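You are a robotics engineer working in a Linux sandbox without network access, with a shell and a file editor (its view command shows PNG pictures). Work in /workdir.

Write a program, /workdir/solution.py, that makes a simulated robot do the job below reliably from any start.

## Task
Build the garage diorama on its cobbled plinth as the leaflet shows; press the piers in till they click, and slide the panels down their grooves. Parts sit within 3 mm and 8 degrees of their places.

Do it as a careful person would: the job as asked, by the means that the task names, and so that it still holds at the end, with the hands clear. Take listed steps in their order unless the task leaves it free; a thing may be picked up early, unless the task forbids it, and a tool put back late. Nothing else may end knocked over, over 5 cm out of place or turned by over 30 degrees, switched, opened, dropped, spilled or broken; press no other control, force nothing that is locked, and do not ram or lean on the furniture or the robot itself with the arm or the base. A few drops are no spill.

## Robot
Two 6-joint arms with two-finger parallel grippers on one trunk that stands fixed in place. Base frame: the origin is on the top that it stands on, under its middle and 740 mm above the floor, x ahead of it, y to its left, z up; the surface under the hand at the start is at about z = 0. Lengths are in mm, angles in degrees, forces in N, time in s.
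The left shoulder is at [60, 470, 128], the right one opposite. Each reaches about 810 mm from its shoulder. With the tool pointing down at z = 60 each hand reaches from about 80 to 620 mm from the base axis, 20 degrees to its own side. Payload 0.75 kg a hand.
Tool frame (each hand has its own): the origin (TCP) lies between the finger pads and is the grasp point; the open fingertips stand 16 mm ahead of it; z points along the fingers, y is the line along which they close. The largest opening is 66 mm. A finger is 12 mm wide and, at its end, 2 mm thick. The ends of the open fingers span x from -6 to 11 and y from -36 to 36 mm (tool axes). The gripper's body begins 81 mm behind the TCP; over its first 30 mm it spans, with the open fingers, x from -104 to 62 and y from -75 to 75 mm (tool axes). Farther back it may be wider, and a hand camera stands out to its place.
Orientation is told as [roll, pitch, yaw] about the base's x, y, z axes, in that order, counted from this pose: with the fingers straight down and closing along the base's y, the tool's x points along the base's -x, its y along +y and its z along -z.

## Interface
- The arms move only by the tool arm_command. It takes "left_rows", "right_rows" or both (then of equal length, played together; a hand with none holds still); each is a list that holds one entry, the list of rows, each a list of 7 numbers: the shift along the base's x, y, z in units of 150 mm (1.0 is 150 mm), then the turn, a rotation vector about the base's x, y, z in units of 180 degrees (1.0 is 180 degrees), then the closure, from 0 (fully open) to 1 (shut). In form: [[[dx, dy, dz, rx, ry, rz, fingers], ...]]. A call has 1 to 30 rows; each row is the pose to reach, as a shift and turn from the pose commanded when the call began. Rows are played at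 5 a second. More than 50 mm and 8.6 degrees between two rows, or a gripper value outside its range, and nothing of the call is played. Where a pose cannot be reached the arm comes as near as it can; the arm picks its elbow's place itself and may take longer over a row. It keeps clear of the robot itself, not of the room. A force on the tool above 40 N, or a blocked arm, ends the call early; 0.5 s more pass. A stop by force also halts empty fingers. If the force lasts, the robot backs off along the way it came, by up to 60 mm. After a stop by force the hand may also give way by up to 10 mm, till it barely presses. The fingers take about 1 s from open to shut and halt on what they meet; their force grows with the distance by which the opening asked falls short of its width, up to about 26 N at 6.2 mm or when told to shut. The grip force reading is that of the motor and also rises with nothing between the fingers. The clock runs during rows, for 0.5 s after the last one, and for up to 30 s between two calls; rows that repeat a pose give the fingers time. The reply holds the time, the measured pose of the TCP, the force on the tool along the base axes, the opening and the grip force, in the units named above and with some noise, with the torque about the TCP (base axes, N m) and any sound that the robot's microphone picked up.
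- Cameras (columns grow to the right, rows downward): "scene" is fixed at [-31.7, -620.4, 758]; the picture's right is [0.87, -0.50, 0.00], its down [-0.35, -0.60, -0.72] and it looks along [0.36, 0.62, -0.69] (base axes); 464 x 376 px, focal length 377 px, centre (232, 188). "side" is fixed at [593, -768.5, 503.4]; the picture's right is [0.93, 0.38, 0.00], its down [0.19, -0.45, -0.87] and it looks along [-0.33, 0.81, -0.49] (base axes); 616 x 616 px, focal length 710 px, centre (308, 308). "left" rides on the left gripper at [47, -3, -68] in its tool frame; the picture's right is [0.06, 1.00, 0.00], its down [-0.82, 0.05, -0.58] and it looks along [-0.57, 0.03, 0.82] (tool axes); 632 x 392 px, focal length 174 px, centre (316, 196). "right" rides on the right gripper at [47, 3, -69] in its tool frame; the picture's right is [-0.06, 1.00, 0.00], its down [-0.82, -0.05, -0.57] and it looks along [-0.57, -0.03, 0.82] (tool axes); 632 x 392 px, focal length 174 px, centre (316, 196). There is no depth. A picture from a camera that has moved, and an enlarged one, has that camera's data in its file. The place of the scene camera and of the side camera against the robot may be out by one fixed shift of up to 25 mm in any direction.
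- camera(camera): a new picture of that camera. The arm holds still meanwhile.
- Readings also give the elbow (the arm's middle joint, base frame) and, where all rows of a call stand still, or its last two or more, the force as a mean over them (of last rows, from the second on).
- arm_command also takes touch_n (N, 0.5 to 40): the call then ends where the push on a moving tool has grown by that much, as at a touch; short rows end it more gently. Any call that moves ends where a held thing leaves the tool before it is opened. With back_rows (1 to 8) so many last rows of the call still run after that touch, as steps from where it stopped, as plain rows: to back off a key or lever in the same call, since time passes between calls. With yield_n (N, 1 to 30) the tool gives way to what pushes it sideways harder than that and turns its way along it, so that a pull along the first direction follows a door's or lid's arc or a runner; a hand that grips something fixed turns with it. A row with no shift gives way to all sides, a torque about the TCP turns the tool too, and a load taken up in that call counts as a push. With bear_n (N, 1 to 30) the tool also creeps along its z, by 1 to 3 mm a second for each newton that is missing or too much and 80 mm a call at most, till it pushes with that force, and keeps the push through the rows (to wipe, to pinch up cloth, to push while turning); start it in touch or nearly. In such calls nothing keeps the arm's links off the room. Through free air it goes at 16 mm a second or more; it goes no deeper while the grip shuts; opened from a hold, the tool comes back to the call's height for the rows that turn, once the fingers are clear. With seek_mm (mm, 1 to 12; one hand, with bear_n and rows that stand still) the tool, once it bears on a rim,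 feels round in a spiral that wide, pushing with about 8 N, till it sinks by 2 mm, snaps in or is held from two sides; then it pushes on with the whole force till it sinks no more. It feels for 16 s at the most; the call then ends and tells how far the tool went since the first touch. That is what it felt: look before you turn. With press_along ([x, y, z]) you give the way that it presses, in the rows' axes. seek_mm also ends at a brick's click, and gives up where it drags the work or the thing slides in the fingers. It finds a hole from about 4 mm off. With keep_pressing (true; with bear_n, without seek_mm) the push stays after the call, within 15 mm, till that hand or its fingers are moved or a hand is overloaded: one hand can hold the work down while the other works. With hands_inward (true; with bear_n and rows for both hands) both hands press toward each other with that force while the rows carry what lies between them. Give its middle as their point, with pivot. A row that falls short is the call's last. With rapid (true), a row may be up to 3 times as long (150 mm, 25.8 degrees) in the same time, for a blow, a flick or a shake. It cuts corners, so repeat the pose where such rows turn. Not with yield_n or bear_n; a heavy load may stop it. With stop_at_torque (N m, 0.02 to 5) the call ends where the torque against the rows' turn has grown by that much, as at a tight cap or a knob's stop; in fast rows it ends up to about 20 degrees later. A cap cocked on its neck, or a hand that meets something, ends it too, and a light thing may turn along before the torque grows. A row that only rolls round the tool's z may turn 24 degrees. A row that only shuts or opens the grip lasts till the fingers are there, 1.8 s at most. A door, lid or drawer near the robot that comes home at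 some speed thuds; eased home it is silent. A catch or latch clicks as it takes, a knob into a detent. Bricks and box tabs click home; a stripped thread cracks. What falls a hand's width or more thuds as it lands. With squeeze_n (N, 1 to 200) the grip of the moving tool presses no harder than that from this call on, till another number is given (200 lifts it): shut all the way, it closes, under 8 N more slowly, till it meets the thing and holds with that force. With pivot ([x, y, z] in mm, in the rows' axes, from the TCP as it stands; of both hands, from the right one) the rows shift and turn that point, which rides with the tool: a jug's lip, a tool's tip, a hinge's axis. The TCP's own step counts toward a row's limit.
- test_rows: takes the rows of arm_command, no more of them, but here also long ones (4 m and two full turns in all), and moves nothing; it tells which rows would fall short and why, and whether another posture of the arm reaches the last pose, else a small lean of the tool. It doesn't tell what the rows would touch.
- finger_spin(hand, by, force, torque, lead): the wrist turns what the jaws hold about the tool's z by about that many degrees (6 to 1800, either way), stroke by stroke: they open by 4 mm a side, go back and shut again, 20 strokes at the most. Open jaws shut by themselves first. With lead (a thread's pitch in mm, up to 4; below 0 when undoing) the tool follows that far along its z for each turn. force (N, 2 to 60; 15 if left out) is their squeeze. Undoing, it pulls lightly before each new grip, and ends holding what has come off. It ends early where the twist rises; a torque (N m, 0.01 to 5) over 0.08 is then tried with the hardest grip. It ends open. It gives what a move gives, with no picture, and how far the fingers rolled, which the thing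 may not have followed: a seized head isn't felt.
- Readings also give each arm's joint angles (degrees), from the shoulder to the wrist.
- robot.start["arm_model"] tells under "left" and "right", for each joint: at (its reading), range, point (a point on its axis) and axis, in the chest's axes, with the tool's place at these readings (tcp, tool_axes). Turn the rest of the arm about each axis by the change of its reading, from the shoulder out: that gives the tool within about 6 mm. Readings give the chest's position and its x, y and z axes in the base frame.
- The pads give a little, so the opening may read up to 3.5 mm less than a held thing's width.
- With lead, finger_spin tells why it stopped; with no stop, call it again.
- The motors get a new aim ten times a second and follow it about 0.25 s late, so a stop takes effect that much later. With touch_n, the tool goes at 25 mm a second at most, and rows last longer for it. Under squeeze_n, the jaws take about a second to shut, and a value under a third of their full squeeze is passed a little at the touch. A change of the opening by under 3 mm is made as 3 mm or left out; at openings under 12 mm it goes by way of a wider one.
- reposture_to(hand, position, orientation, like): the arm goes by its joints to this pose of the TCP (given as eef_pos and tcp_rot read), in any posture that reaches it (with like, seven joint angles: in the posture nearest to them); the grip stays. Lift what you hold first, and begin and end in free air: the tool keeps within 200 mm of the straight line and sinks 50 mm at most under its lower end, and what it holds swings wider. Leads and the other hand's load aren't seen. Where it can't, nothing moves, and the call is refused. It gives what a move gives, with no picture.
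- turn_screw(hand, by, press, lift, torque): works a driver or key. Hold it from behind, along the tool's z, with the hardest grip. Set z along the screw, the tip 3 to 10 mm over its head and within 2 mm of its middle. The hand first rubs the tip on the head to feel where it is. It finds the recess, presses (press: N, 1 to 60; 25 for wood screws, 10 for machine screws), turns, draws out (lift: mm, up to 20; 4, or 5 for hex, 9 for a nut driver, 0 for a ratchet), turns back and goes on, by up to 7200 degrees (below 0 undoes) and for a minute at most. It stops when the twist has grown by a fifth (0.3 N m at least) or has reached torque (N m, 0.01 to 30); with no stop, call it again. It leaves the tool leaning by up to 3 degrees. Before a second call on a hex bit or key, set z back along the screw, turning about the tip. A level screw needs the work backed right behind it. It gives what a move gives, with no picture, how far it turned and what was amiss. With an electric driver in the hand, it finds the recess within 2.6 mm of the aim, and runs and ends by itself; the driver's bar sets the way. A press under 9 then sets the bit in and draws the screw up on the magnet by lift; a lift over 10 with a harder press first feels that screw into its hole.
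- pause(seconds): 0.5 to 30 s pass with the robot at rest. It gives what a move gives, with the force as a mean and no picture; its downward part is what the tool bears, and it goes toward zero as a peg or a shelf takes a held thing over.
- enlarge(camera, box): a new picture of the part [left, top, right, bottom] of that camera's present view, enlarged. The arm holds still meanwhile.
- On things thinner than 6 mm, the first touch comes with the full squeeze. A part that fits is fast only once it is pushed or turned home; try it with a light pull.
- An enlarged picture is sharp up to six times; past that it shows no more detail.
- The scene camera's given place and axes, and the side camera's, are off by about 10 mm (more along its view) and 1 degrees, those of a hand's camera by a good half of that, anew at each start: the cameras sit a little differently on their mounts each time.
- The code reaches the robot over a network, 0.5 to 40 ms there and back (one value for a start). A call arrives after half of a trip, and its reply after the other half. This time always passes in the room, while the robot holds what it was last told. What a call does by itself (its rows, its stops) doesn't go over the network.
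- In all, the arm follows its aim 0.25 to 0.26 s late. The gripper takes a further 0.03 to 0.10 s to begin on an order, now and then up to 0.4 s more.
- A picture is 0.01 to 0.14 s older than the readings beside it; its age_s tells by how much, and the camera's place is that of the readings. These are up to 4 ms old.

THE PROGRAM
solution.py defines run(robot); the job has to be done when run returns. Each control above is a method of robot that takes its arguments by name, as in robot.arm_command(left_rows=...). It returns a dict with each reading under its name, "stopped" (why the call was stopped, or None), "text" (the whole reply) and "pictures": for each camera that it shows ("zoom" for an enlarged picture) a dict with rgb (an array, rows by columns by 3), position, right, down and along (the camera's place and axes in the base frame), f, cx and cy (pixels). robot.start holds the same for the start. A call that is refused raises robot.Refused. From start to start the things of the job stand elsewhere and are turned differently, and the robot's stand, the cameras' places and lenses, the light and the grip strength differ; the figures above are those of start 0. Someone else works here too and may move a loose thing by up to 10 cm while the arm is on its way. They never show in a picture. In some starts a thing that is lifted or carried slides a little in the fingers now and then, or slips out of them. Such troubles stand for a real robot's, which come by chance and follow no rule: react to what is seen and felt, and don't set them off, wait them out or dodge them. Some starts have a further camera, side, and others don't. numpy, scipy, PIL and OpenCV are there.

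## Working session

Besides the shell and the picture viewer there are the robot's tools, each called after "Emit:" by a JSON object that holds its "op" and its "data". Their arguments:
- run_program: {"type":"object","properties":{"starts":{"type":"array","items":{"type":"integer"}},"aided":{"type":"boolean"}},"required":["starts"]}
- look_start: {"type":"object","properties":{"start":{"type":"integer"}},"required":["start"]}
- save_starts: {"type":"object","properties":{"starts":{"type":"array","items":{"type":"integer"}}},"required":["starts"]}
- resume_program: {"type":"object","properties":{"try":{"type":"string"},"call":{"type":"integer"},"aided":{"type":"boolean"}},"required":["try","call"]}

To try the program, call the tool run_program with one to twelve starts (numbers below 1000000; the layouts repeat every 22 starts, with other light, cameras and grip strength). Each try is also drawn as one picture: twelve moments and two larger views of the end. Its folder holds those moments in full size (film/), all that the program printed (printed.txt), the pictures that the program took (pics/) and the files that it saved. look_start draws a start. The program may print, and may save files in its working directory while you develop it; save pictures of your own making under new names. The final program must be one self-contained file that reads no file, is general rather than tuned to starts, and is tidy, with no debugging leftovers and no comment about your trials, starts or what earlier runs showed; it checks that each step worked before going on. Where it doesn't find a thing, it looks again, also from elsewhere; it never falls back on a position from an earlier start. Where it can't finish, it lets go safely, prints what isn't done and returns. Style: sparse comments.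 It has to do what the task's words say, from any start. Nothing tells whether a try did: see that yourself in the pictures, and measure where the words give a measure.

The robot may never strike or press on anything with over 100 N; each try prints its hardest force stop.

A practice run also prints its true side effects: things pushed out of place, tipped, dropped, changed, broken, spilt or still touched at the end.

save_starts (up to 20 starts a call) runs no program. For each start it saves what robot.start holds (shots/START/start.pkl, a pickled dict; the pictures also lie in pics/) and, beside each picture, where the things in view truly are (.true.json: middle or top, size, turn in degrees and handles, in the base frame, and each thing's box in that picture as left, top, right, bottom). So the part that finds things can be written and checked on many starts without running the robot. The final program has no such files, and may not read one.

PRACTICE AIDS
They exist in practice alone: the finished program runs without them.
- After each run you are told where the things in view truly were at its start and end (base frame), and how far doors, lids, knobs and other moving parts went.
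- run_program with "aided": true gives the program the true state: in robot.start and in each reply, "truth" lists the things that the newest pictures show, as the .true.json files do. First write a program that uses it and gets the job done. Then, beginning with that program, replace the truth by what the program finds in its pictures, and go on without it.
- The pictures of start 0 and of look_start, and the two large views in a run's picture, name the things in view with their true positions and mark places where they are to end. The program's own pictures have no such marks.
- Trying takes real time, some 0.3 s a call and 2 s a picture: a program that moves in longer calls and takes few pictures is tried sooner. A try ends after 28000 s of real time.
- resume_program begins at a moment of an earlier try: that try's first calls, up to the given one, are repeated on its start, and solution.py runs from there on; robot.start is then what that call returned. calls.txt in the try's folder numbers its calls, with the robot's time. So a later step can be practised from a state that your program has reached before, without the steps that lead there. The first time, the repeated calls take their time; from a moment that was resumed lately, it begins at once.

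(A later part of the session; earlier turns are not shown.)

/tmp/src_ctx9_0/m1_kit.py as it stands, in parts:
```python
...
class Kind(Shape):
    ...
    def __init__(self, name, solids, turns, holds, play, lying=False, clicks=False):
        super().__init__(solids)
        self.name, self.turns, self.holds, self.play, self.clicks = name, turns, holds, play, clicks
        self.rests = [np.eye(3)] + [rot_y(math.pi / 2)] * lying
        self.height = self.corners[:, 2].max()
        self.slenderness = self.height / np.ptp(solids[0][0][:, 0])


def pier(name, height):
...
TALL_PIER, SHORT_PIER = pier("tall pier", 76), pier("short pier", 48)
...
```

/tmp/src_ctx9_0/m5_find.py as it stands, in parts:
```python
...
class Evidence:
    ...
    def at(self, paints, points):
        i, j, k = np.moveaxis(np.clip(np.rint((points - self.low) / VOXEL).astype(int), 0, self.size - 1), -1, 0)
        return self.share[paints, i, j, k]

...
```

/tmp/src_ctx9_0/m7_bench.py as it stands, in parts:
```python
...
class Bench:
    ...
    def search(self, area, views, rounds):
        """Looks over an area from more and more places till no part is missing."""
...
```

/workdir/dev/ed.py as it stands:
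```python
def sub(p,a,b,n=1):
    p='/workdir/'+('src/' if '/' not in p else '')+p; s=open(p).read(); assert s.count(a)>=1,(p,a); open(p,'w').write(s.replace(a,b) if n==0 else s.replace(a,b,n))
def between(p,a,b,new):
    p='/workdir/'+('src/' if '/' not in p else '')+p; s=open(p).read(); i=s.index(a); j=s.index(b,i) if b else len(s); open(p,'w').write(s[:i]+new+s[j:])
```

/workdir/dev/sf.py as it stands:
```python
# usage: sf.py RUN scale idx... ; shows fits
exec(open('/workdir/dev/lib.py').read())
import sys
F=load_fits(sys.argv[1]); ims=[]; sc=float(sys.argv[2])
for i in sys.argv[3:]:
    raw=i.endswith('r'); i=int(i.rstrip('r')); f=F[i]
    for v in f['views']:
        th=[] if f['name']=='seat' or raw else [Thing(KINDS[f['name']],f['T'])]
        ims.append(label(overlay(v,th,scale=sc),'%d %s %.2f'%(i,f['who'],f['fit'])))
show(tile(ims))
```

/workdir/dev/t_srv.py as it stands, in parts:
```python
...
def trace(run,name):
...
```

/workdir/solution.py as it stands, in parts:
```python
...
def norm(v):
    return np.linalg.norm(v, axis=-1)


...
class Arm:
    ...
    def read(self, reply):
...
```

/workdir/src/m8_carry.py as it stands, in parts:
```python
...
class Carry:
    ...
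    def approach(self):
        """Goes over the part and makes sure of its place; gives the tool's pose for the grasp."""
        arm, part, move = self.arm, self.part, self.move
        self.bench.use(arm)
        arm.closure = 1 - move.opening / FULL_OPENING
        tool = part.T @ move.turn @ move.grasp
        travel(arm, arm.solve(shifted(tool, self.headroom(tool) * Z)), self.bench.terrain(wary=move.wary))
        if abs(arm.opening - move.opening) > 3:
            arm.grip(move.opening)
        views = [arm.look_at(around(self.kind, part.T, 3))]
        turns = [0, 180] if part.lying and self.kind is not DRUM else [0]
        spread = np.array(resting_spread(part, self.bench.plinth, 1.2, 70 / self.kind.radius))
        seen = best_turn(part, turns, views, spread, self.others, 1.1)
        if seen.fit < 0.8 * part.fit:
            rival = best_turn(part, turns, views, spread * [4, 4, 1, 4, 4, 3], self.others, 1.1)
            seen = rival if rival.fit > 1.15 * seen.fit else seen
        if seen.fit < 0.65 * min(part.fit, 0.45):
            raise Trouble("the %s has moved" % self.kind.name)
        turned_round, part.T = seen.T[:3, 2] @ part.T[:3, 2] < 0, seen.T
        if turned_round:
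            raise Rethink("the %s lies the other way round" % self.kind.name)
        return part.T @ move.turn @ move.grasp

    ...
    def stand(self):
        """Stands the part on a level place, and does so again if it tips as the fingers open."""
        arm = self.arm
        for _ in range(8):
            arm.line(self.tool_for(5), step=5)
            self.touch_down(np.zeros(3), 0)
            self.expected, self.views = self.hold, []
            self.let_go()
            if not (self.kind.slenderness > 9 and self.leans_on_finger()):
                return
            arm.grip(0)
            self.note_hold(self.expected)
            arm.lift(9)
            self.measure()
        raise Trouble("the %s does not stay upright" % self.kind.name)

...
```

```bash
cd /workdir && export OMP_NUM_THREADS=1; python3 dev/sf.py 035_start148 0.8 179 185 227 233 189 192
```

```text
(no output)
```

View /workdir/v/a.png

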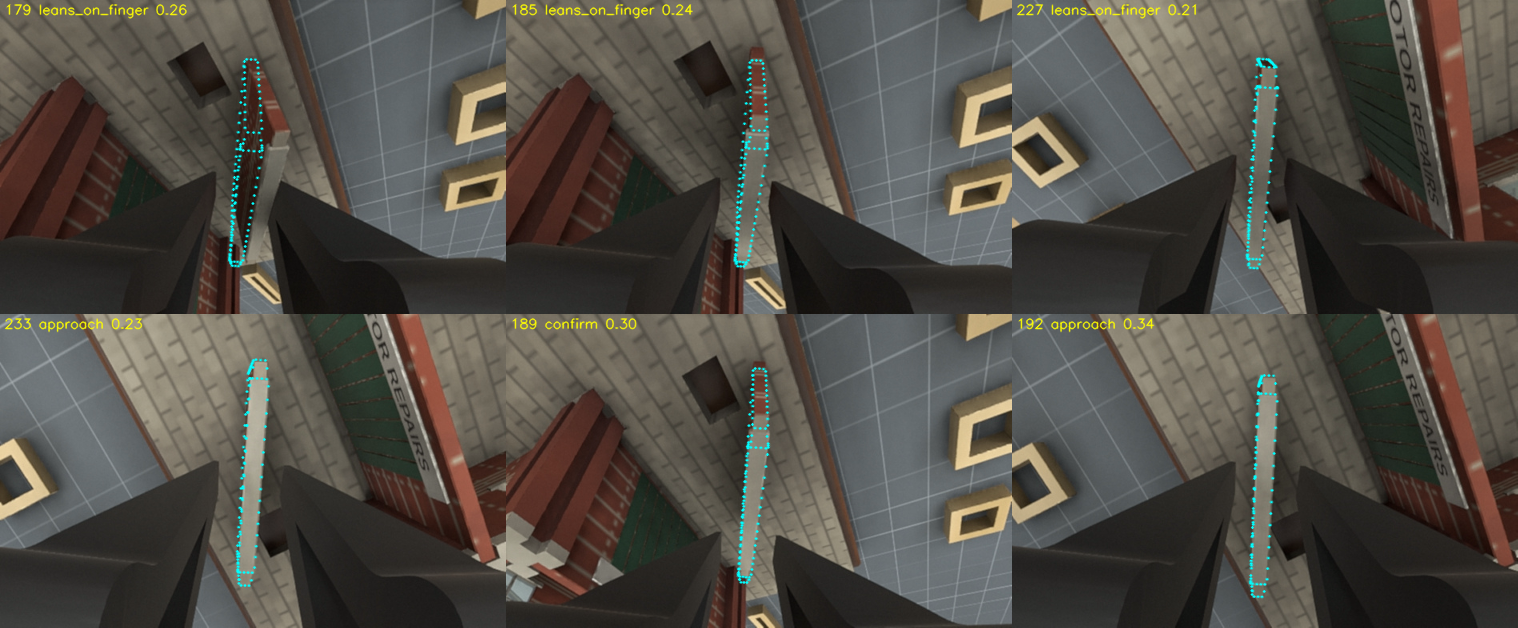

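```bash
cd /workdir && python3 - <<'EOF'
import glob,re,collections
D=collections.defaultdict(list)
for f in sorted(glob.glob('runs/02[689]*/trace.txt')+glob.glob('runs/03[035]*/trace.txt')):
    kind=None; first=False
    for l in open(f):
        m=re.search(r'MOVE (.*) (left|right) cost',l)
        if m: kind=m.group(1); first=True
        m=re.search(r'approach (\d\.\d+)',l)
        if m and first: D[kind].append(float(m.group(1))); first=False
        if 'has moved' in l: print(f,l.strip())
for k,v in D.items(): print(k,len(v),sorted(v)[:14])
EOF
```

```text
runs/026_start117/trace.txt 431  593.5    TROUBLE in approach the yard panel has moved
runs/028_start133/trace.txt 282  449.7    TROUBLE in approach the short pier has moved
runs/028_start133/trace.txt 1037 1251.7    TROUBLE in approach the chimney has moved
runs/028_start133/trace.txt 1154 1408.0    TROUBLE in approach the drum has moved
runs/028_start133/trace.txt 1220 1512.4    TROUBLE in approach the pump has moved
runs/029_start136/trace.txt 224  339.2    TROUBLE in approach the short pier has moved
runs/030_start145/trace.txt 233  351.8    TROUBLE in approach the short pier has moved
runs/033_start149/trace.txt 423  610.2    TROUBLE in approach the yard panel has moved
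runs/033_start149/trace.txt 503  761.1    TROUBLE in approach the yard panel has moved
runs/035_start148/trace.txt 1070 1239.9    TROUBLE in approach the yard panel has moved
tall pier 84 [0.42, 0.42, 0.42, 0.44, 0.44, 0.44, 0.44, 0.44, 0.45, 0.46, 0.46, 0.46, 0.46, 0.46]
short pier 64 [0.01, 0.02, 0.1, 0.45, 0.53, 0.55, 0.58, 0.6, 0.6, 0.61, 0.63, 0.63, 0.63, 0.63]
long window panel 22 [0.25, 0.25, 0.33, 0.36, 0.38, 0.38, 0.39, 0.4, 0.4, 0.4, 0.41, 0.42, 0.43, 0.44]
door panel 21 [0.26, 0.32, 0.34, 0.38, 0.39, 0.41, 0.41, 0.43, 0.44, 0.44, 0.45, 0.45, 0.47, 0.48]
short window panel 42 [0.21, 0.26, 0.36, 0.37, 0.38, 0.4, 0.4, 0.4, 0.41, 0.42, 0.42, 0.42, 0.43, 0.43]
yard panel 108 [0.11, 0.16, 0.18, 0.23, 0.24, 0.27, 0.28, 0.29, 0.29, 0.29, 0.29, 0.3, 0.31, 0.31]
roof 20 [0.4, 0.41, 0.43, 0.45, 0.47, 0.48, 0.48, 0.48, 0.5, 0.5, 0.5, 0.52, 0.52, 0.52]
chimney 21 [0.02, 0.57, 0.58, 0.59, 0.6, 0.61, 0.61, 0.61, 0.62, 0.63, 0.63, 0.63, 0.64, 0.64]
drum 46 [0.01, 0.29, 0.38, 0.38, 0.38, 0.38, 0.38, 0.39, 0.4, 0.4, 0.41, 0.42, 0.42, 0.42]
pump 17 [0.05, 0.4, 0.42, 0.43, 0.43, 0.43, 0.43, 0.43, 0.44, 0.44, 0.44, 0.44, 0.45, 0.45]
lantern 16 [0.32, 0.36, 0.4, 0.43, 0.45, 0.45, 0.45, 0.45, 0.47, 0.48, 0.48, 0.48, 0.48, 0.53]
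```

```bash
cd /workdir && python3 - <<'EOF'
exec(open('dev/ed.py').read())
sub('m1_kit.py','''        self.slenderness = self.height / np.ptp(solids[0][0][:, 0])
''','''        self.slenderness = self.height / np.ptp(solids[0][0][:, 0])
        self.thin = self.slenderness > 9
''')
sub('m8_carry.py','self.kind.slenderness > 9 and','self.kind.thin and')
sub('m8_carry.py','if seen.fit < 0.65 * min(part.fit, 0.45):','if seen.fit < (0.42 if self.kind.thin else 0.65) * min(part.fit, 0.45):')
EOF
cat build.sh; ./build.sh && python3 -c "import solution" && head -40 solution.py; awk 'length>125' solution.py
```

```text
#!/bin/bash
# usage: build.sh [dev files...]
cd /workdir
cat src/m*.py "$@" > solution.py && python3 -c "import ast;ast.parse(open('solution.py').read())" && wc -l solution.py
1947 solution.py
"""Builds the garage diorama with two arms. Lengths are in mm, angles in radians.

All places are measured in the frame of the cutting mat: the origin lies on the table under
its middle and x runs along its short side, away from the robot.
"""
import contextlib
import functools
import itertools
import math

import cv2
import numpy as np
from scipy import ndimage
from scipy.optimize import least_squares
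from scipy.spatial import ConvexHull
from scipy.spatial.transform import Rotation

DEG = math.pi / 180
X, Y, Z = np.eye(3)
BOTH_WAYS = np.array([X, Y, Z, -X, -Y, -Z])


class Trouble(Exception):
    """A step did not work."""


def norm(v):
    return np.linalg.norm(v, axis=-1)


def unit(v):
    v = np.asarray(v, float)
    return v / np.maximum(norm(v), 1e-12)[..., None]


def rot(vector):
    return cv2.Rodrigues(np.asarray(vector, float))[0]


def rotvec(R):
DRUM = Kind("drum", [turned([(15, 0), (16.7, 1), (16.7, 25), (15, 26)], BLUE)], 24, [(X, 16.4, 18.5 * Z, 0, 130)], (1.2, 1.2, 0), True)
PLACES = ([Place(kind, *spot, PLINTH_TOP - SOCKET, SOCKET) for kind, spot in zip([TALL_PIER] * 4 + [SHORT_PIER] * 2, PIER_SPOTS)]
    beyond, within = (ndimage.uniform_filter1d(m, 5, 1, origin=k)[:, cells] for m, k, cells in ((a, -2, after), (b, 2, before)))
            self.trim = np.clip(self.trim + [0.45 * short, 0.25 * way * short], [-3 * FRICTION, -0.6 * FRICTION], 3 * FRICTION)
            best = np.argsort(doubt - evidence.at(paints[::6], origins[:, None] + points[::6] @ R.T) @ weights[::6] * 6)[:150]
        if not any(norm(guess.middle - other.middle) < 0.3 * kind.radius + 8 and R[:, 2] @ other.T[:3, 2] > 0.5 for other in given):
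    parts = sorted((part for part in bench.loose if part.shape is place.kind), key=lambda part: norm(part.middle - goal[:3, 3]))
```

```bash
cd /workdir && cat src/m5_find.py; grep -n -B6 -A3 "beyond, within" src/m3_fit.py
```

```text
VOXEL = np.array([3.0, 3.0, 4.0])
FIELD = np.array([[-380.0, -520.0], [260.0, 520.0]])


class Evidence:
    """For each paint and each cell of space, the share of the views that show that paint there."""

    def __init__(self, views, area=FIELD):
        self.low = np.r_[area[0], 2.0]
        self.size = np.r_[(area[1] - area[0]) // VOXEL[:2], 37].astype(int)
        cells = self.low + np.indices([*self.size[:2], 1]).reshape(3, *self.size[:2]).transpose(1, 2, 0) * VOXEL
        sums = np.zeros((self.size[2], *self.size[:2], 7), np.float32)
        for view in views:
            clear = view.clear[..., None]
            image = np.dstack([likeness(view, view.blurred(0.6))[..., :HOLE] * clear, clear])
            parts = np.ascontiguousarray(image[..., :4]), np.ascontiguousarray(image[..., 4:])
            level = ((cells - view.T[:3, 3]) @ view.T[:3, :3]).astype(np.float32)
            for k, total in enumerate(sums):
                p = level + np.float32(k * VOXEL[2] * view.T[2, :3])
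                uv = p[..., :2] / np.maximum(p[..., 2:], 1) * np.float32(view.f) + view.c.astype(np.float32)
                weight = (p[..., 2:] > 30) * 1e4 / (np.einsum("ijk,ijk->ij", p, p)[..., None] + 2e4)
                total += weight * np.dstack([cv2.remap(part, uv, None, cv2.INTER_LINEAR) for part in parts])
        self.share = (sums[..., :-1] / (sums[..., -1:] + 0.03)).transpose(3, 1, 2, 0)

    def at(self, paints, points):
        i, j, k = np.moveaxis(np.clip(np.rint((points - self.low) / VOXEL).astype(int), 0, self.size - 1), -1, 0)
        return self.share[paints, i, j, k]

    def spots(self, paint):
        """Places over which the paint stands out."""
        top = self.share[paint].max(2)
        found = (top > 0.45) & (top > ndimage.uniform_filter(top, 15) + 0.08)
        return self.low[:2] + np.argwhere(found) * VOXEL[:2]


@functools.lru_cache(None)
def probes(kind):
    """Points in and beside a part, each with a paint and a weight for or against it."""
    main = kind.paints[kind.paints < PALE][0]
    points = kind.filled(2.0, 8.0)
    outside = kind.outside(points)
    paints = np.where((outside < 0).any(1), kind.paints[::-1][(outside[:, ::-1] < 0).argmax(1)], ANY)
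    away = outside[:, kind.paints == main].min(1)
    groups = [(paints == main, main, 1), ((away > 3) & (away < 8) & (paints != main) & (points[:, 2] > 0), main, -1),
              ((away < 0) & np.isin(paints, (ANY, GREEN)), main, -0.3), (paints == GREEN, GREEN, 0.3)]
    if kind is YARD_WALL:
        beside = outside[:, kind.paints == PALE].min(1)
        groups += [(paints == PALE, PALE, 0.4), ((beside > 3) & (beside < 8) & (points[:, 2] > 33), PALE, -0.4)]
    if kind is ROOF:
        groups += [(paints == PALE, PALE, 0.5), (paints == SLATE, SLATE, 0.5), (paints == SLATE, PALE, -0.5)]
    chance, rows = np.random.default_rng(0), []
    for members, paint, weight in groups:
        chosen = chance.permutation(points[members])[:int(90 * abs(weight))]
        rows += [[*point, paint, weight / len(chosen)] for point in chosen]
    rows = np.array(rows)
    return main, points[paints == main].mean(0), rows[:, :3], rows[:, 3].astype(int), rows[:, 4]


def floor_at(points, plinth):
    level = MAT_TOP * (np.abs(points[..., :2]) < MAT_HALF).all(-1)
    local = (points[..., :2] - plinth.T[:2, 3]) @ plinth.T[:2, :2]
    return np.where((np.abs(local) < PLINTH.solids[1][0][-1, :2]).all(-1), PLINTH_TOP, level)


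def showing(thing, views, count):
    """The views that show most of a thing from nearby."""
    corners = apply(thing.T, thing.shape.corners[::len(thing.shape.corners) // 16 + 1])

    def worth(view):
        offset = corners - view.T[:3, 3]
        clear = view.hand.shape.cast(view.hand.T, view.T[:3, 3], unit(offset))[0] > norm(offset)
        return (clear & view.inside(view.project(corners))).mean() ** 2 * view.f / norm(offset).mean()

    return sorted(views, key=worth, reverse=True)[:count]


def resting_spread(thing, plinth, shift, turn):
    """How far off a resting part may be, in mm and degrees; one that lies or overhangs may also lean."""
    uneven = np.ptp(floor_at(apply(thing.T, thing.shape.corners), plinth)) > 0
    lean = 3.0 if uneven else 1.5 if thing.lying else 0.5
    return [shift, shift, 2.0 if uneven else 0.4, lean, lean, turn]


def find_plinth(evidence, views, shape=PLINTH):
    level = evidence.share[PALE, :, :, int((PLINTH_TOP - evidence.low[2]) / VOXEL[2])]
    cells = evidence.low[:2] + np.indices(level.shape).transpose(1, 2, 0) * VOXEL[:2]
    top = ndimage.binary_opening(ndimage.binary_fill_holes((level > 0.5) & (np.abs(cells) < MAT_HALF).all(2)), iterations=3)
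    labels, count = ndimage.label(top)
    if not count:
        return None
    middle, size, angle = cv2.minAreaRect(cells[labels == np.bincount(labels[top]).argmax()].astype(np.float32))
    guesses = [Thing(shape, pose([*middle, 0], rot_z((angle + 90 * (size[0] > size[1]) + turn) * DEG))) for turn in (0, 180)]
    best = max((fit(guess, showing(guess, views, 6), [6, 6, 0.3, 0.1, 0.1, 2]) for guess in guesses), key=lambda t: t.fit)
    return best if best.fit > 0.4 else None


def overlap(a, b, share=0.25, margin=2):
    """Whether two things would stand in each other."""
    if norm(a.middle - b.middle) > a.shape.radius + b.shape.radius:
        return False
    a, b = sorted((a, b), key=lambda t: t.shape.radius)
    points = a.shape.filled(3.0)
    points = points[a.shape.outside(points).min(1) < 0]
    return (b.shape.outside(apply(inv(b.T) @ a.T, points)).min(1) < margin).mean() > share


def has_room(part, plinth, others):
    return not any(overlap(part, other) for other in others) and not overlap(part, plinth, 0.06, -1.5)


def guesses_for(kind, evidence, plinth, known):
    """Resting poses of a part beside the known things, those that agree best with the evidence first."""
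    main, heart, points, paints, weights = probes(kind)
    spots, found, given = evidence.spots(main), [], []
    spots = spots[~covered(known, 3).ravel()[map_index(spots)]]
    floors = floor_at(spots, plinth)
    doubt = 0.12 * (np.abs(spots) > MAT_HALF + 15).any(1)
    for rest in kind.rests if len(spots) else []:
        turns = kind.turns if rest[2, 2] > 0.5 else 1
        for yaw in np.arange(0, 360 / turns, 7.5 if kind.radius > 35 else 15) * DEG:
            R = rot_z(yaw) @ rest
            origins = np.c_[spots - (R @ heart)[:2], floors - (kind.corners @ R[2]).min()]
            best = np.argsort(doubt - evidence.at(paints[::6], origins[:, None] + points[::6] @ R.T) @ weights[::6] * 6)[:150]
            scores = evidence.at(paints, origins[best, None] + points @ R.T) @ weights - doubt[best]
            found += [(score, origin, R) for score, origin in zip(scores, origins[best]) if score > 0.1]
    for score, origin, R in sorted(found, key=lambda f: -f[0]):
        guess = Thing(kind, pose(origin, R))
        guess.evidence = score
        if not any(norm(guess.middle - other.middle) < 0.3 * kind.radius + 8 and R[:, 2] @ other.T[:3, 2] > 0.5 for other in given):
            given.append(guess)
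            if has_room(guess, plinth, known):
                yield guess


def best_turn(thing, turns, views, spread, others, favour=1.0, **options):
    """Fits a part at several turns about the middle of its main paint; keeps the best, favouring the first."""
    heart = apply(thing.T, probes(thing.shape)[1])
    tries = [Thing(thing.shape, nudged(thing.T, np.r_[0, 0, 0, 0, 0, turn * DEG], heart)) for turn in turns]
    return max((fit(t, views, spread, others, **options) for t in tries), key=lambda t: t.fit * favour ** (t is tries[0]))


def fit_guess(guess, views, plinth, known):
    """Fits a part whose turn the evidence leaves in doubt."""
    kind, others = guess.shape, [plinth, *known]
    spread, turns = resting_spread(guess, plinth, 3, 7), [0]
    if guess.lying:
        turns = [0, -20, 20]
    elif kind.turns < 24 and np.ptp(kind.corners[:, 1]) < 30:
        turns = np.arange(0, 360 / kind.turns, 22.5)
    tries = []
    for aside in (0, -7, 7):
        start = Thing(kind, guess.T @ pose(aside * (Y if guess.lying else X)))
        rough = best_turn(start, turns, views, spread, others, levels=(1,))
        tries.append(best_turn(rough, [0, 180] if guess.lying else [0], views, spread, others, levels=(0.5, 0, 0)))
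        if not 0.15 < tries[0].fit < 0.36:
            break
    part = max(tries, key=lambda thing: thing.fit)
    part.evidence = guess.evidence
    return part


def lacking(kinds, parts):
    kinds = list(kinds)
    for part in parts:
        kinds.remove(part.shape)
    return kinds


def find_parts(wanted, evidence, views, plinth, known, least):
    """Looks for the wanted kinds of parts, beside the known things."""
    found = []
    rivals = [fit_guess(guess, showing(guess, views, 4), plinth, known) for kind in dict.fromkeys(wanted)
              for guess in itertools.islice(guesses_for(kind, evidence, plinth, known), 2 * wanted.count(kind) + 5)]
    for rival in sorted(rivals, key=lambda t: -t.fit - 0.3 * t.evidence):
        if rival.shape in lacking(wanted, found) and rival.fit > least and has_room(rival, plinth, found + known):
            found.append(rival)
    return found + (find_parts(lacking(wanted, found), evidence, views, plinth, known + found, least) if found else [])
63-    shade = np.log(rgb.mean(2) + 6)
64-    dark = np.isin(paints, (BLACK, HOLE)) @ [1, -1]
65-    # Glossy paint shows its colour only a little way in from its edge.
66-    deep_a, deep_b = (np.maximum(m, 0.7 * ndimage.maximum_filter1d(m, 5, 1, origin=k)) for m, k in ((a, 2), (b, -2)))
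67-    contrast = dark[:, None] * (shade[:, after] - shade[:, before] - 0.25 * dark[:, None])
68-    suits = deep_a[:, before] * deep_b[:, after] * np.clip(1 + 4 * contrast, 0, 1)
69:    beyond, within = (ndimage.uniform_filter1d(m, 5, 1, origin=k)[:, cells] for m, k, cells in ((a, -2, after), (b, 2, before)))
70-    own = (paints[:, :1] != paints[:, 1:]) * np.maximum((paints[:, :1] < BLACK) * beyond, (paints[:, 1:] < BLACK) * within)
71-    strength = slope / (slope + 2 + 0.05 * rgb.mean(2))
72-    return slope, strength * (0.1 + 0.9 * suits) * (1 - 0.7 * own)
```

```bash
cd /workdir && python3 - <<'EOF'
exec(open('dev/ed.py').read())
sub('m1_kit.py','BLUE)], 24, [(X, 16.4','BLUE)],\n            24, [(X, 16.4')
sub('m1_kit.py','''SOCKET) for kind, spot in zip([TALL_PIER]''','''SOCKET)
           for kind, spot in zip([TALL_PIER]''')
sub('m3_fit.py','''[:, cells] for m, k, cells in''','''[:, cells]
                      for m, k, cells in''')
sub('m4_arm.py','''0.25 * way * short], [-3''','''0.25 * way * short],
                                [-3''')
sub('m5_find.py','''            best = np.argsort(doubt - evidence.at(paints[::6], origins[:, None] + points[::6] @ R.T) @ weights[::6] * 6)[:150]
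''','''            rough = evidence.at(paints[::6], origins[:, None] + points[::6] @ R.T) @ weights[::6] * 6
            best = np.argsort(doubt - rough)[:150]
''')
sub('m5_find.py','''other.T[:3, 2] > 0.5 for other in given):''','''other.T[:3, 2] > 0.5
                   for other in given):''')
sub('m9_job.py','''place.kind), key=lambda part: norm(part.middle - goal''','''place.kind),
                   key=lambda part: norm(part.middle - goal''')
EOF
./build.sh && cp solution.py /tmp/tidy_ctx9_a.py && ./build.sh dev/trace.py && python3 -c "import solution"; df -h /workdir | tail -1
```

```text
1954 solution.py
2072 solution.py
/dev/vda        252G  4.7G   77G   6% /
```

Emit:
{"op": "run_program", "data": {"starts": [153,154,155,157,161,162]}}

```text
start 153: the program ran to its end; ended at 994 s after 696 calls; force stops 0; side effects: none; picture: runs/036_start153/film.png
truly, at the start (base frame, mm): long window panel middle [475.0, 370.0, 39.0], turned -90.0 degrees; garage door panel middle [400.0, 370.0, 39.0], turned -90.0 degrees; short window panel middle [475.0, 243.0, 39.0], turned -90.0 degrees; short window panel middle [400.0, 243.0, 39.0], turned -90.0 degrees; low yard panel middle [315.0, 370.0, 23.0], turned -90.0 degrees; low yard panel middle [315.0, 250.0, 23.0], turned -90.0 degrees; slate roof middle [486.0, -357.0, 28.0], turned 38.0 degrees; brick chimney middle [353.0, -410.0, 22.0], turned -117.0 degrees; petrol dispenser middle [325.0, -275.0, 36.0], turned -90.0 degrees; street lantern post middle [325.0, -345.0, 58.0], turned -90.0 degrees; blue oil drum middle [282.0, -225.0, 18.0], turned 29.0 degrees; blue oil drum middle [57.0, -58.0, 13.0], turned -75.0 degrees; tall brick pier middle [243.0, 155.0, 43.0],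 turned -90.0 degrees; tall brick pier middle [243.0, 99.0, 43.0], turned -90.0 degrees; tall brick pier middle [243.0, 43.0, 43.0], turned -90.0 degrees; tall brick pier middle [243.0, -13.0, 43.0], turned -90.0 degrees
truly, at the end (base frame, mm): long window panel middle [465.0, 71.0, 63.0], turned 90.0 degrees; garage door panel middle [385.0, 70.0, 63.0], turned 90.0 degrees; short window panel middle [425.0, 125.0, 63.0], turned -180.0 degrees; short window panel middle [425.0, 16.0, 63.0], turned 0.0 degrees; low yard panel middle [425.0, -65.0, 47.0], turned 0.0 degrees; low yard panel middle [466.0, -24.0, 47.0], turned -90.0 degrees; slate roof middle [425.0, 70.0, 114.0], turned -90.0 degrees; brick chimney middle [425.0, 28.0, 140.0], turned 180.0 degrees; petrol dispenser middle [340.0, 28.0, 52.0], turned 90.0 degrees; street lantern post middle [338.0, 137.0, 74.0], turned 168.0 degrees; blue oil drum middle [422.0, -24.0, 34.0], turned -125.0 degrees; blue oil drum middle [345.0, -96.0, 34.0], turned -89.0 degrees; tall brick pier middle [385.0, 125.0, 59.0], turned 0.0 degrees; tall brick pier middle [465.0, 125.0, 59.0], turned 0.0 degrees; tall brick pier middle [385.0, 15.0, 59.0], turned 0.0 degrees; tall brick pier middle [465.0, 16.0, 59.0], turned -180.0 degrees
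Starting the step again, as the drum has moved.
Starting the step again, as the right arm finds no free way.
The diorama is built.
S 0:i 1:i 2:i 3:i 4:i 5:i 6:i 7:~.i 8:i 9:~ip 10:.*ii 11:.*~i 12:~ipp 13:~i 14:GSi 15:GS.i 16:i 17:i | calls 696 t 994.4 real 2031

start 154: the program ran to its end; ended at 869 s after 647 calls; force stops 0; side effects: none; picture: runs/036_start154/film.png
truly, at the start (base frame, mm): long window panel middle [475.0, 370.0, 39.0], turned -90.0 degrees; garage door panel middle [400.0, 370.0, 39.0], turned -90.0 degrees; short window panel middle [475.0, 243.0, 39.0], turned -90.0 degrees; short window panel middle [400.0, 243.0, 39.0], turned -90.0 degrees; low yard panel middle [315.0, 370.0, 23.0], turned -90.0 degrees; low yard panel middle [315.0, 250.0, 23.0], turned -90.0 degrees; slate roof middle [465.0, -302.0, 28.0], turned -81.0 degrees; brick chimney middle [340.0, -386.0, 22.0], turned -35.0 degrees; petrol dispenser middle [325.0, -275.0, 36.0], turned -90.0 degrees; street lantern post middle [325.0, -345.0, 58.0], turned -90.0 degrees; blue oil drum middle [208.0, -311.0, 18.0], turned -35.0 degrees; blue oil drum middle [234.0, -395.0, 18.0], turned -147.0 degrees; tall brick pier middle [243.0, 155.0, 43.0], turned -90.0 degrees; tall brick pier middle [243.0, 99.0, 43.0], turned -90.0 degrees; tall brick pier middle [243.0, 43.0, 43.0], turned -90.0 degrees; tall brick pier middle [243.0, -13.0, 43.0], turned -90.0 degrees
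truly, at the end (base frame, mm): long window panel middle [465.0, 71.0, 63.0], turned 90.0 degrees; garage door panel middle [385.0, 70.0, 63.0], turned 90.0 degrees; short window panel middle [425.0, 125.0, 63.0], turned 0.0 degrees; short window panel middle [425.0, 15.0, 63.0], turned 0.0 degrees; low yard panel middle [425.0, -65.0, 47.0], turned 0.0 degrees; low yard panel middle [465.0, -25.0, 47.0], turned -90.0 degrees; slate roof middle [425.0, 70.0, 114.0], turned -90.0 degrees; brick chimney middle [425.0, 27.0, 140.0], turned -90.0 degrees; petrol dispenser middle [340.0, 27.0, 52.0], turned 90.0 degrees; street lantern post middle [338.0, 137.0, 74.0], turned 39.0 degrees; blue oil drum middle [422.0, -25.0, 34.0], turned 132.0 degrees; blue oil drum middle [344.0, -97.0, 34.0], turned 76.0 degrees; tall brick pier middle [385.0, 125.0, 59.0], turned 90.0 degrees; tall brick pier middle [465.0, 125.0, 59.0], turned 90.0 degrees; tall brick pier middle [465.0, 15.0, 59.0], turned 180.0 degrees; tall brick pier middle [385.0, 15.0, 59.0], turned -180.0 degrees
The diorama is built.
S 0:i 1:i 2:i 3:i 4:i 5:i 6:i 7:.i 8:i 9:i 10:.*ii 11:.*i 12:i 13:i 14:i 15:i 16:i 17:i | calls 647 t 869.4 real 1834

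start 155: the program ran to its end; ended at 879 s after 670 calls; force stops 0; side effects: none; picture: runs/036_start155/film.png
truly, at the start (base frame, mm): long window panel middle [475.0, 370.0, 39.0], turned -90.0 degrees; garage door panel middle [400.0, 370.0, 39.0], turned -90.0 degrees; short window panel middle [475.0, 243.0, 39.0], turned -90.0 degrees; short window panel middle [400.0, 243.0, 39.0], turned -90.0 degrees; low yard panel middle [315.0, 370.0, 23.0], turned -90.0 degrees; low yard panel middle [315.0, 250.0, 23.0], turned -90.0 degrees; slate roof middle [430.0, -348.0, 28.0], turned -107.0 degrees; brick chimney middle [382.0, -214.0, 22.0], turned -49.0 degrees; petrol dispenser middle [325.0, -275.0, 36.0], turned -90.0 degrees; street lantern post middle [325.0, -345.0, 58.0], turned -90.0 degrees; blue oil drum middle [135.0, -29.0, 13.0], turned -103.0 degrees; blue oil drum middle [140.0, -100.0, 13.0], turned -92.0 degrees; tall brick pier middle [243.0, 155.0, 43.0], turned -90.0 degrees; tall brick pier middle [243.0, 99.0, 43.0], turned -90.0 degrees; tall brick pier middle [243.0, 43.0, 43.0], turned -90.0 degrees; tall brick pier middle [243.0, -13.0, 43.0], turned -90.0 degrees
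truly, at the end (base frame, mm): long window panel middle [466.0, 70.0, 63.0], turned 90.0 degrees; garage door panel middle [385.0, 70.0, 63.0], turned 90.0 degrees; short window panel middle [426.0, 125.0, 63.0], turned 180.0 degrees; short window panel middle [426.0, 15.0, 63.0], turned 0.0 degrees; low yard panel middle [426.0, -65.0, 47.0], turned 0.0 degrees; low yard panel middle [466.0, -25.0, 47.0], turned 90.0 degrees; slate roof middle [425.0, 70.0, 114.0], turned -90.0 degrees; brick chimney middle [425.0, 28.0, 140.0], turned -90.0 degrees; petrol dispenser middle [340.0, 27.0, 52.0], turned 90.0 degrees; street lantern post middle [338.0, 137.0, 74.0], turned 36.0 degrees; blue oil drum middle [422.0, -25.0, 34.0], turned 172.0 degrees; blue oil drum middle [345.0, -97.0, 34.0], turned -168.0 degrees; tall brick pier middle [385.0, 125.0, 59.0], turned 0.0 degrees; tall brick pier middle [466.0, 125.0, 59.0], turned 0.0 degrees; tall brick pier middle [465.0, 15.0, 59.0], turned 180.0 degrees; tall brick pier middle [385.0, 15.0, 59.0], turned -90.0 degrees
The diorama is built.
S 0:i 1:.i 2:i 3:i 4:.i 5:i 6:i 7:~i 8:i 9:i 10:.*ii 11:.*.i 12:i 13:ippp 14:i 15:.i 16:~i 17:i | calls 670 t 879.3 real 1950

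start 157: the program ran to its end; ended at 922 s after 689 calls; force stops 0; side effects: none; picture: runs/036_start157/film.png
truly, at the start (base frame, mm): long window panel middle [475.0, 370.0, 39.0], turned -90.0 degrees; garage door panel middle [400.0, 370.0, 39.0], turned -90.0 degrees; short window panel middle [475.0, 243.0, 39.0], turned -90.0 degrees; short window panel middle [400.0, 243.0, 39.0], turned -90.0 degrees; low yard panel middle [315.0, 370.0, 23.0], turned -90.0 degrees; low yard panel middle [315.0, 250.0, 23.0], turned -90.0 degrees; slate roof middle [448.0, -381.0, 28.0], turned 31.0 degrees; brick chimney middle [321.0, -433.0, 7.0], turned 105.0 degrees; petrol dispenser middle [325.0, -275.0, 36.0], turned -90.0 degrees; street lantern post middle [325.0, -345.0, 58.0], turned -90.0 degrees; blue oil drum middle [211.0, -108.0, 18.0], turned 155.0 degrees; blue oil drum middle [228.0, -273.0, 18.0], turned -132.0 degrees; tall brick pier middle [243.0, 155.0, 43.0], turned -90.0 degrees; tall brick pier middle [243.0, 99.0, 43.0], turned -90.0 degrees; tall brick pier middle [243.0, 43.0, 43.0], turned -90.0 degrees; tall brick pier middle [243.0, -13.0, 43.0], turned -90.0 degrees
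truly, at the end (base frame, mm): long window panel middle [465.0, 70.0, 63.0], turned 90.0 degrees; garage door panel middle [385.0, 70.0, 63.0], turned 90.0 degrees; short window panel middle [425.0, 125.0, 63.0], turned 0.0 degrees; short window panel middle [425.0, 15.0, 63.0], turned -180.0 degrees; low yard panel middle [425.0, -65.0, 47.0], turned 0.0 degrees; low yard panel middle [465.0, -25.0, 47.0], turned 90.0 degrees; slate roof middle [425.0, 70.0, 114.0], turned -90.0 degrees; brick chimney middle [424.0, 28.0, 140.0], turned -90.0 degrees; petrol dispenser middle [340.0, 27.0, 52.0], turned 90.0 degrees; street lantern post middle [338.0, 137.0, 74.0], turned 71.0 degrees; blue oil drum middle [422.0, -25.0, 34.0], turned -132.0 degrees; blue oil drum middle [344.0, -97.0, 34.0], turned 66.0 degrees; tall brick pier middle [385.0, 125.0, 59.0], turned 90.0 degrees; tall brick pier middle [465.0, 125.0, 59.0], turned 90.0 degrees; tall brick pier middle [465.0, 15.0, 59.0], turned 179.0 degrees; tall brick pier middle [385.0, 15.0, 59.0], turned -90.0 degrees
The diorama is built.
S 0:i 1:i 2:i 3:i 4:.*i 5:i 6:i 7:i 8:i 9:i 10:.*ii 11:.*i 12:i 13:~i 14:i 15:..i 16:i 17:i | calls 689 t 922.5 real 1973

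start 161: the program ran to its end; ended at 977 s after 709 calls; force stops 0; side effects: none; picture: runs/036_start161/film.png
truly, at the start (base frame, mm): long window panel middle [475.0, 370.0, 39.0], turned -90.0 degrees; garage door panel middle [400.0, 370.0, 39.0], turned -90.0 degrees; short window panel middle [475.0, 243.0, 39.0], turned -90.0 degrees; short window panel middle [400.0, 243.0, 39.0], turned -90.0 degrees; low yard panel middle [315.0, 370.0, 23.0], turned -90.0 degrees; low yard panel middle [315.0, 250.0, 23.0], turned -90.0 degrees; slate roof middle [430.0, -368.0, 28.0], turned 22.0 degrees; brick chimney middle [368.0, -217.0, 22.0], turned 12.0 degrees; petrol dispenser middle [325.0, -275.0, 36.0], turned -90.0 degrees; street lantern post middle [325.0, -345.0, 58.0], turned -90.0 degrees; blue oil drum middle [166.0, -89.0, 8.0], turned 83.0 degrees; blue oil drum middle [283.0, -103.0, 18.0], turned 148.0 degrees; tall brick pier middle [243.0, 155.0, 43.0], turned -90.0 degrees; tall brick pier middle [243.0, 99.0, 43.0], turned -90.0 degrees; tall brick pier middle [243.0, 43.0, 43.0], turned -90.0 degrees; tall brick pier middle [243.0, -13.0, 43.0], turned -90.0 degrees
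truly, at the end (base frame, mm): long window panel middle [465.0, 71.0, 63.0], turned 90.0 degrees; garage door panel middle [385.0, 71.0, 63.0], turned 90.0 degrees; short window panel middle [425.0, 126.0, 63.0], turned 0.0 degrees; short window panel middle [425.0, 16.0, 63.0], turned 0.0 degrees; low yard panel middle [425.0, -64.0, 47.0], turned 0.0 degrees; low yard panel middle [465.0, -24.0, 47.0], turned -90.0 degrees; slate roof middle [425.0, 70.0, 114.0], turned -90.0 degrees; brick chimney middle [425.0, 28.0, 140.0], turned -179.0 degrees; petrol dispenser middle [340.0, 28.0, 52.0], turned 90.0 degrees; street lantern post middle [338.0, 138.0, 74.0], turned -175.0 degrees; blue oil drum middle [344.0, -96.0, 34.0], turned -88.0 degrees; blue oil drum middle [422.0, -24.0, 34.0], turned -137.0 degrees; tall brick pier middle [385.0, 126.0, 59.0], turned -90.0 degrees; tall brick pier middle [465.0, 126.0, 59.0], turned -90.0 degrees; tall brick pier middle [385.0, 16.0, 59.0], turned -90.0 degrees; tall brick pier middle [465.0, 16.0, 59.0], turned -180.0 degrees
Starting the step again, as the short pier has moved.
The diorama is built.
S 0:i 1:i 2:i 3:i 4:GS.*i 5:.*i 6:i 7:i 8:i 9:i 10:.*iippppp 11:.*i 12:i 13:i 14:i 15:i 16:i 17:i | calls 709 t 977.0 real 1979

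start 162: the program ran to its end; ended at 929 s after 697 calls; force stops 0; side effects: none; picture: runs/036_start162/film.png
truly, at the start (base frame, mm): long window panel middle [475.0, 370.0, 39.0], turned -90.0 degrees; garage door panel middle [400.0, 370.0, 39.0], turned -90.0 degrees; short window panel middle [475.0, 243.0, 39.0], turned -90.0 degrees; short window panel middle [400.0, 243.0, 39.0], turned -90.0 degrees; low yard panel middle [315.0, 370.0, 23.0], turned -90.0 degrees; low yard panel middle [315.0, 250.0, 23.0], turned -90.0 degrees; slate roof middle [535.0, -314.0, 27.0], turned -34.0 degrees; brick chimney middle [320.0, -238.0, 22.0], turned 100.0 degrees; petrol dispenser middle [325.0, -275.0, 36.0], turned -90.0 degrees; street lantern post middle [325.0, -345.0, 58.0], turned -90.0 degrees; blue oil drum middle [109.0, -299.0, 13.0], turned -108.0 degrees; blue oil drum middle [209.0, -280.0, 18.0], turned -108.0 degrees; tall brick pier middle [243.0, 155.0, 43.0], turned -90.0 degrees; tall brick pier middle [243.0, 99.0, 43.0], turned -90.0 degrees; tall brick pier middle [243.0, 43.0, 43.0], turned -90.0 degrees; tall brick pier middle [243.0, -13.0, 43.0], turned -90.0 degrees
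truly, at the end (base frame, mm): long window panel middle [466.0, 70.0, 63.0], turned 90.0 degrees; garage door panel middle [386.0, 70.0, 63.0], turned 90.0 degrees; short window panel middle [425.0, 125.0, 63.0], turned -180.0 degrees; short window panel middle [426.0, 15.0, 63.0], turned 0.0 degrees; low yard panel middle [425.0, -65.0, 47.0], turned 0.0 degrees; low yard panel middle [466.0, -25.0, 47.0], turned -90.0 degrees; slate roof middle [426.0, 70.0, 114.0], turned -90.0 degrees; brick chimney middle [426.0, 28.0, 140.0], turned -91.0 degrees; petrol dispenser middle [340.0, 27.0, 52.0], turned 90.0 degrees; street lantern post middle [339.0, 137.0, 74.0], turned 39.0 degrees; blue oil drum middle [345.0, -97.0, 34.0], turned 43.0 degrees; blue oil drum middle [423.0, -25.0, 34.0], turned 145.0 degrees; tall brick pier middle [386.0, 125.0, 59.0], turned 180.0 degrees; tall brick pier middle [466.0, 125.0, 59.0], turned -1.0 degrees; tall brick pier middle [465.0, 15.0, 59.0], turned 180.0 degrees; tall brick pier middle [385.0, 15.0, 59.0], turned -90.0 degrees
The diorama is built.
S 0:i 1:~i 2:i 3:i 4:i 5:i 6:i 7:...i 8:ip 9:i 10:.*iipp 11:.*i 12:.*~~i 13:i 14:i 15:i 16:i 17:.i | calls 697 t 928.5 real 2003
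```

```bash
cd /workdir; sed -n '/step 14/,/step 16/p' runs/036_start153/trace.txt | cut -c1-160; echo; sed -n '/step 10/,/step 11/p' runs/036_start161/trace.txt | cut -c1-160 | tail -n 32
```

```text
 559  778.1 ==== step 14 drum
 559  778.1 MOVE drum right cost 0.0 [ -73. -240.   18.] lean 20 az -89 -> [ 67. -39.  21.] lean 20 az 75 goal 
 562  787.7    fit#144 approach 0.01 [ 0.06 -0.03  0.   -0.   -0.   -0.  ]
 562  787.7    fit#145 approach 0.02 [-5.08  0.43 -0.   -0.01 -0.05 -0.26]
 562  787.7    TROUBLE in approach the drum has moved
 562  787.7    GIVE BACK False
 575  806.2 searched [-223. -390.   78.  -88.] 5 views; missing []
 575  806.2       lantern [ -29.7 -359.7   58.5] up [0. 0. 1.] yaw 8 fit 0.61
 575  806.2       drum [-298.   -72.9   13.1] up [ 0.   -0.01  1.  ] yaw -0 fit 0.64
 575  806.2       pump [ -30.  -289.8   36.8] up [0.01 0.   1.  ] yaw 180 fit 0.47
 575  806.2       drum [  16.6 -231.    18. ] up [-0. -0.  1.] yaw 1 fit 0.62
 575  806.2 MOVE drum right cost 0.0 [  17. -231.   18.] lean 20 az -104 -> [ 67. -39.  21.] lean 20 az 75 goal 
 578  822.6    fit#146 approach 0.44 [ 0.05  0.    0.02 -0.01  0.01 -0.67]
 578  822.6    fit#147 approach 0.41 [ 0.02  0.07  0.02  0.13  0.12 -1.71]
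 579  824.0         settle True 0 [-0.66 -0.16 -0.8  -0.    0.12 -0.12] q3 90
 583  826.9    fit#148 measure 0.49 [-0.2   0.19 -0.07 -0.04 -0.02  0.08]
 583  826.9    took w 15.2 [-0.82  0.19  0.36 -0.04 -0.16  0.08]
 586  835.4    fit#149 measure 0.45 [-0.2   0.19 -0.06 -0.05 -0.09  0.08]
 588  835.4    fit#150 track 0.65 [ 0.25  0.11  0.   -0.01 -0.    0.09]
 590  838.1         settle True 1 [-0.38  0.03  0.65  0.13  0.08 -0.33] q3 71
 593  839.9    touch True aim [0. 0. 0.] off [-0.25 -0.07 -3.06  0.23  0.18  0.46] Fz 3 calls 4
 594  841.2    slide True [ 0.31 -0.55 -0.06  0.23  0.08  0.29] F [0.1 0.4 5.3] unlatched 0
 599  844.6    fit#151 track 0.62 [-0.13 -0.03  0.08  0.    0.03 -0.01]
 599  844.6    fit#152 confirm 0.50 [-0.23  0.24  0.07  0.01  0.38  0.04]
 599  844.6    fit#153 confirm 0.43 [-0.65 -1.77 -1.7  -0.35  0.19  0.03]
 599  844.6    fit#154 confirm 0.18 [-0.3  -0.28  0.   -0.24  0.12  0.  ]
 599  844.6 ==== step 15 drum
 599  844.6 MOVE drum right cost 0.0 [-298.  -73.   13.] lean 20 az -165 -> [  -9. -111.   21.] lean 20 az 120 goal 
 599  844.6    TROUBLE in approach the right arm finds no free way
 599  844.6    GIVE BACK False
 620  891.1 searched [-440. -223.  219.  112.] 8 views; missing []
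 620  891.1       lantern [ -29.7 -359.7   58.5] up [0. 0. 1.] yaw 8 fit 0.61
 620  891.1       pump [ -30.  -289.8   36.8] up [0.01 0.   1.  ] yaw 180 fit 0.47
 620  891.1       drum [-298.   -72.8   13.3] up [-0. -0.  1.] yaw -1 fit 0.57
 620  891.1 MOVE drum right cost 0.0 [-298.  -73.   13.] lean 18 az -46 -> [  -9. -111.   21.] lean 17 az -60 goal 
 623  902.6    fit#155 approach 0.59 [0.03 0.48 0.07 0.08 0.04 0.23]
 625  904.7         settle True 1 [-0.28 -0.48 -0.05 -0.16  0.38 -0.05] q3 114
 629  907.4    fit#156 measure 0.59 [ 0.1   0.14 -0.09  0.05 -0.    0.09]
 629  907.4    took w 15.2 [ 0.08  0.14 -0.06  0.05  0.14  0.09]
 631  910.5    fit#157 measure 0.61 [ 0.18  0.16 -0.21  0.08  0.05  0.13]
 633  910.5    fit#158 track 0.43 [ 0.    0.32  0.02  0.04  0.   -0.03]
 635  913.1         settle True 1 [-0.32  0.38  0.74  0.18 -0.04  0.18] q3 91
 638  916.0    touch False aim [0. 0. 0.] off [ 0.86  0.12  0.17 -0.05  0.03 -0.2 ] Fz 13 calls 4
 640  917.0    fit#159 measure 0.63 [ 0.23  0.15 -0.31  0.11  0.07  0.16]
 641  918.0         settle True 1 [-0.18 -0.12 -0.38  0.01  0.04 -0.2 ] q3 92
 643  918.7    touch True aim [-0.43 -0.33 -0.66] off [-1.31  0.18 -2.92 -0.05  0.35 -0.34] Fz 0 calls 3
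 644  920.0    slide True [-0.55  0.47  0.31  0.27 -0.13  0.1 ] F [ 0.  -0.7  7.3] unlatched 0
 649  923.2    fit#160 track 0.47 [-0.38  0.    0.03  0.03 -0.03 -0.07]
 649  923.2    fit#161 confirm 0.59 [-0.54  0.04  0.29 -0.04 -0.14 -0.01]
 649  923.2    fit#162 confirm 0.56 [-0.81  0.68 -0.73  0.05 -0.12 -0.02]
 649  923.2    fit#163 confirm 0.53 [-0.97  0.61 -0.92 -1.52 -1.02  0.03]
 649  923.2 ==== step 16 pump

 443  644.0    fit#108 confirm 0.53 [ 0.09 -0.11 -0.2  -1.37 -0.31 -0.73]
 443  644.0 MOVE yard panel right cost 0.0 [-75.  29.  23.] lean 25 az 90 -> [110. -39.  29.] lean 25 az 90 goal 
 446  654.9    fit#109 approach 0.59 [ 0.03  0.37 -0.07  0.15 -0.01 -0.54]
 448  657.0         settle True 1 [-0.79  0.34 -0.63  0.04 -0.04 -0.06] q3 84
 452  659.6    fit#110 measure 0.53 [ 0.11  0.11  0.4   0.   -0.23 -0.08]
 452  659.6    took w 2.7 [-0.11  0.11  0.65  0.   -0.36 -0.08]
 454  662.9    fit#111 measure 0.54 [ 0.08  0.11  0.57  0.01 -0.25 -0.07]
 456  662.9    fit#112 track 0.74 [-0.19  0.3   0.19  0.   -0.02  0.2 ]
 463  669.2         settle True 6 [ 0.28  0.53  1.18  0.3  -0.22 -0.12] q3 50
 466  671.0    touch True aim [0. 0. 0.] off [-0.18  0.17 -3.07  0.3  -0.16  0.22] Fz 0 calls 9
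 467  672.6         settle True 0 [-0.   -0.25 -0.37  0.25 -0.14 -0.03] q3 55
 468  673.3    !!  heard: pop
 469  673.3    touch True aim [0. 0. 0.] off [-0.08 -0.06 -3.4   0.57 -0.43 -0.01] Fz -2 calls 2
 470  675.5    !!  heard: pop
 470  675.5    slide True [-0.84 -1.28  1.16  0.17  0.24 -0.14] F [2.2 1.9 4. ] unlatched 2
 475  678.6    fit#113 track 0.69 [ 0.48  0.44 -0.   -0.01  0.01  0.05]
 475  678.6    fit#114 confirm 0.61 [ 0.16  0.22  0.22 -0.31  0.04 -0.33]
 475  678.6    fit#115 confirm 0.60 [ 0.12 -0.87 -0.36  0.45  0.06 -0.26]
 475  678.6    fit#116 confirm 0.40 [ 0.14 -3.48 -2.02 -1.02  0.02 -0.16]
 478  684.5         settle True 0 [-1.07  0.05 -0.37 -0.09  0.14  0.18] q3 56
 483  689.3    press [110. -79.  69.] 2 -> 2
 486  693.1         settle True 0 [ 0.13 -1.03 -0.37  0.09  0.15 -0.31] q3 61
 487  694.0    !!  heard: snap
 488  695.7    press [110.   1.  97.] 2 -> 1
 491  704.2         settle True 0 [-0.71  0.6   0.36 -0.2  -0.03 -0.06] q3 66
 496  708.8    press [ 30. -79.  69.] 1 -> 1
 499  716.7         settle True 0 [-1.2  -0.55 -0.01 -0.36  0.1   0.16] q3 65
 504  721.4    press [30.  1. 97.] 1 -> 1
 508  731.2         settle True 0 [-0.7   0.67 -0.66 -0.09 -0.02  0.09] q3 67
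 509  732.0    !!  heard: snap
 510  733.7    press [110. 111.  97.] 1 -> 0
 510  733.7 ==== step 11 yard panel
```

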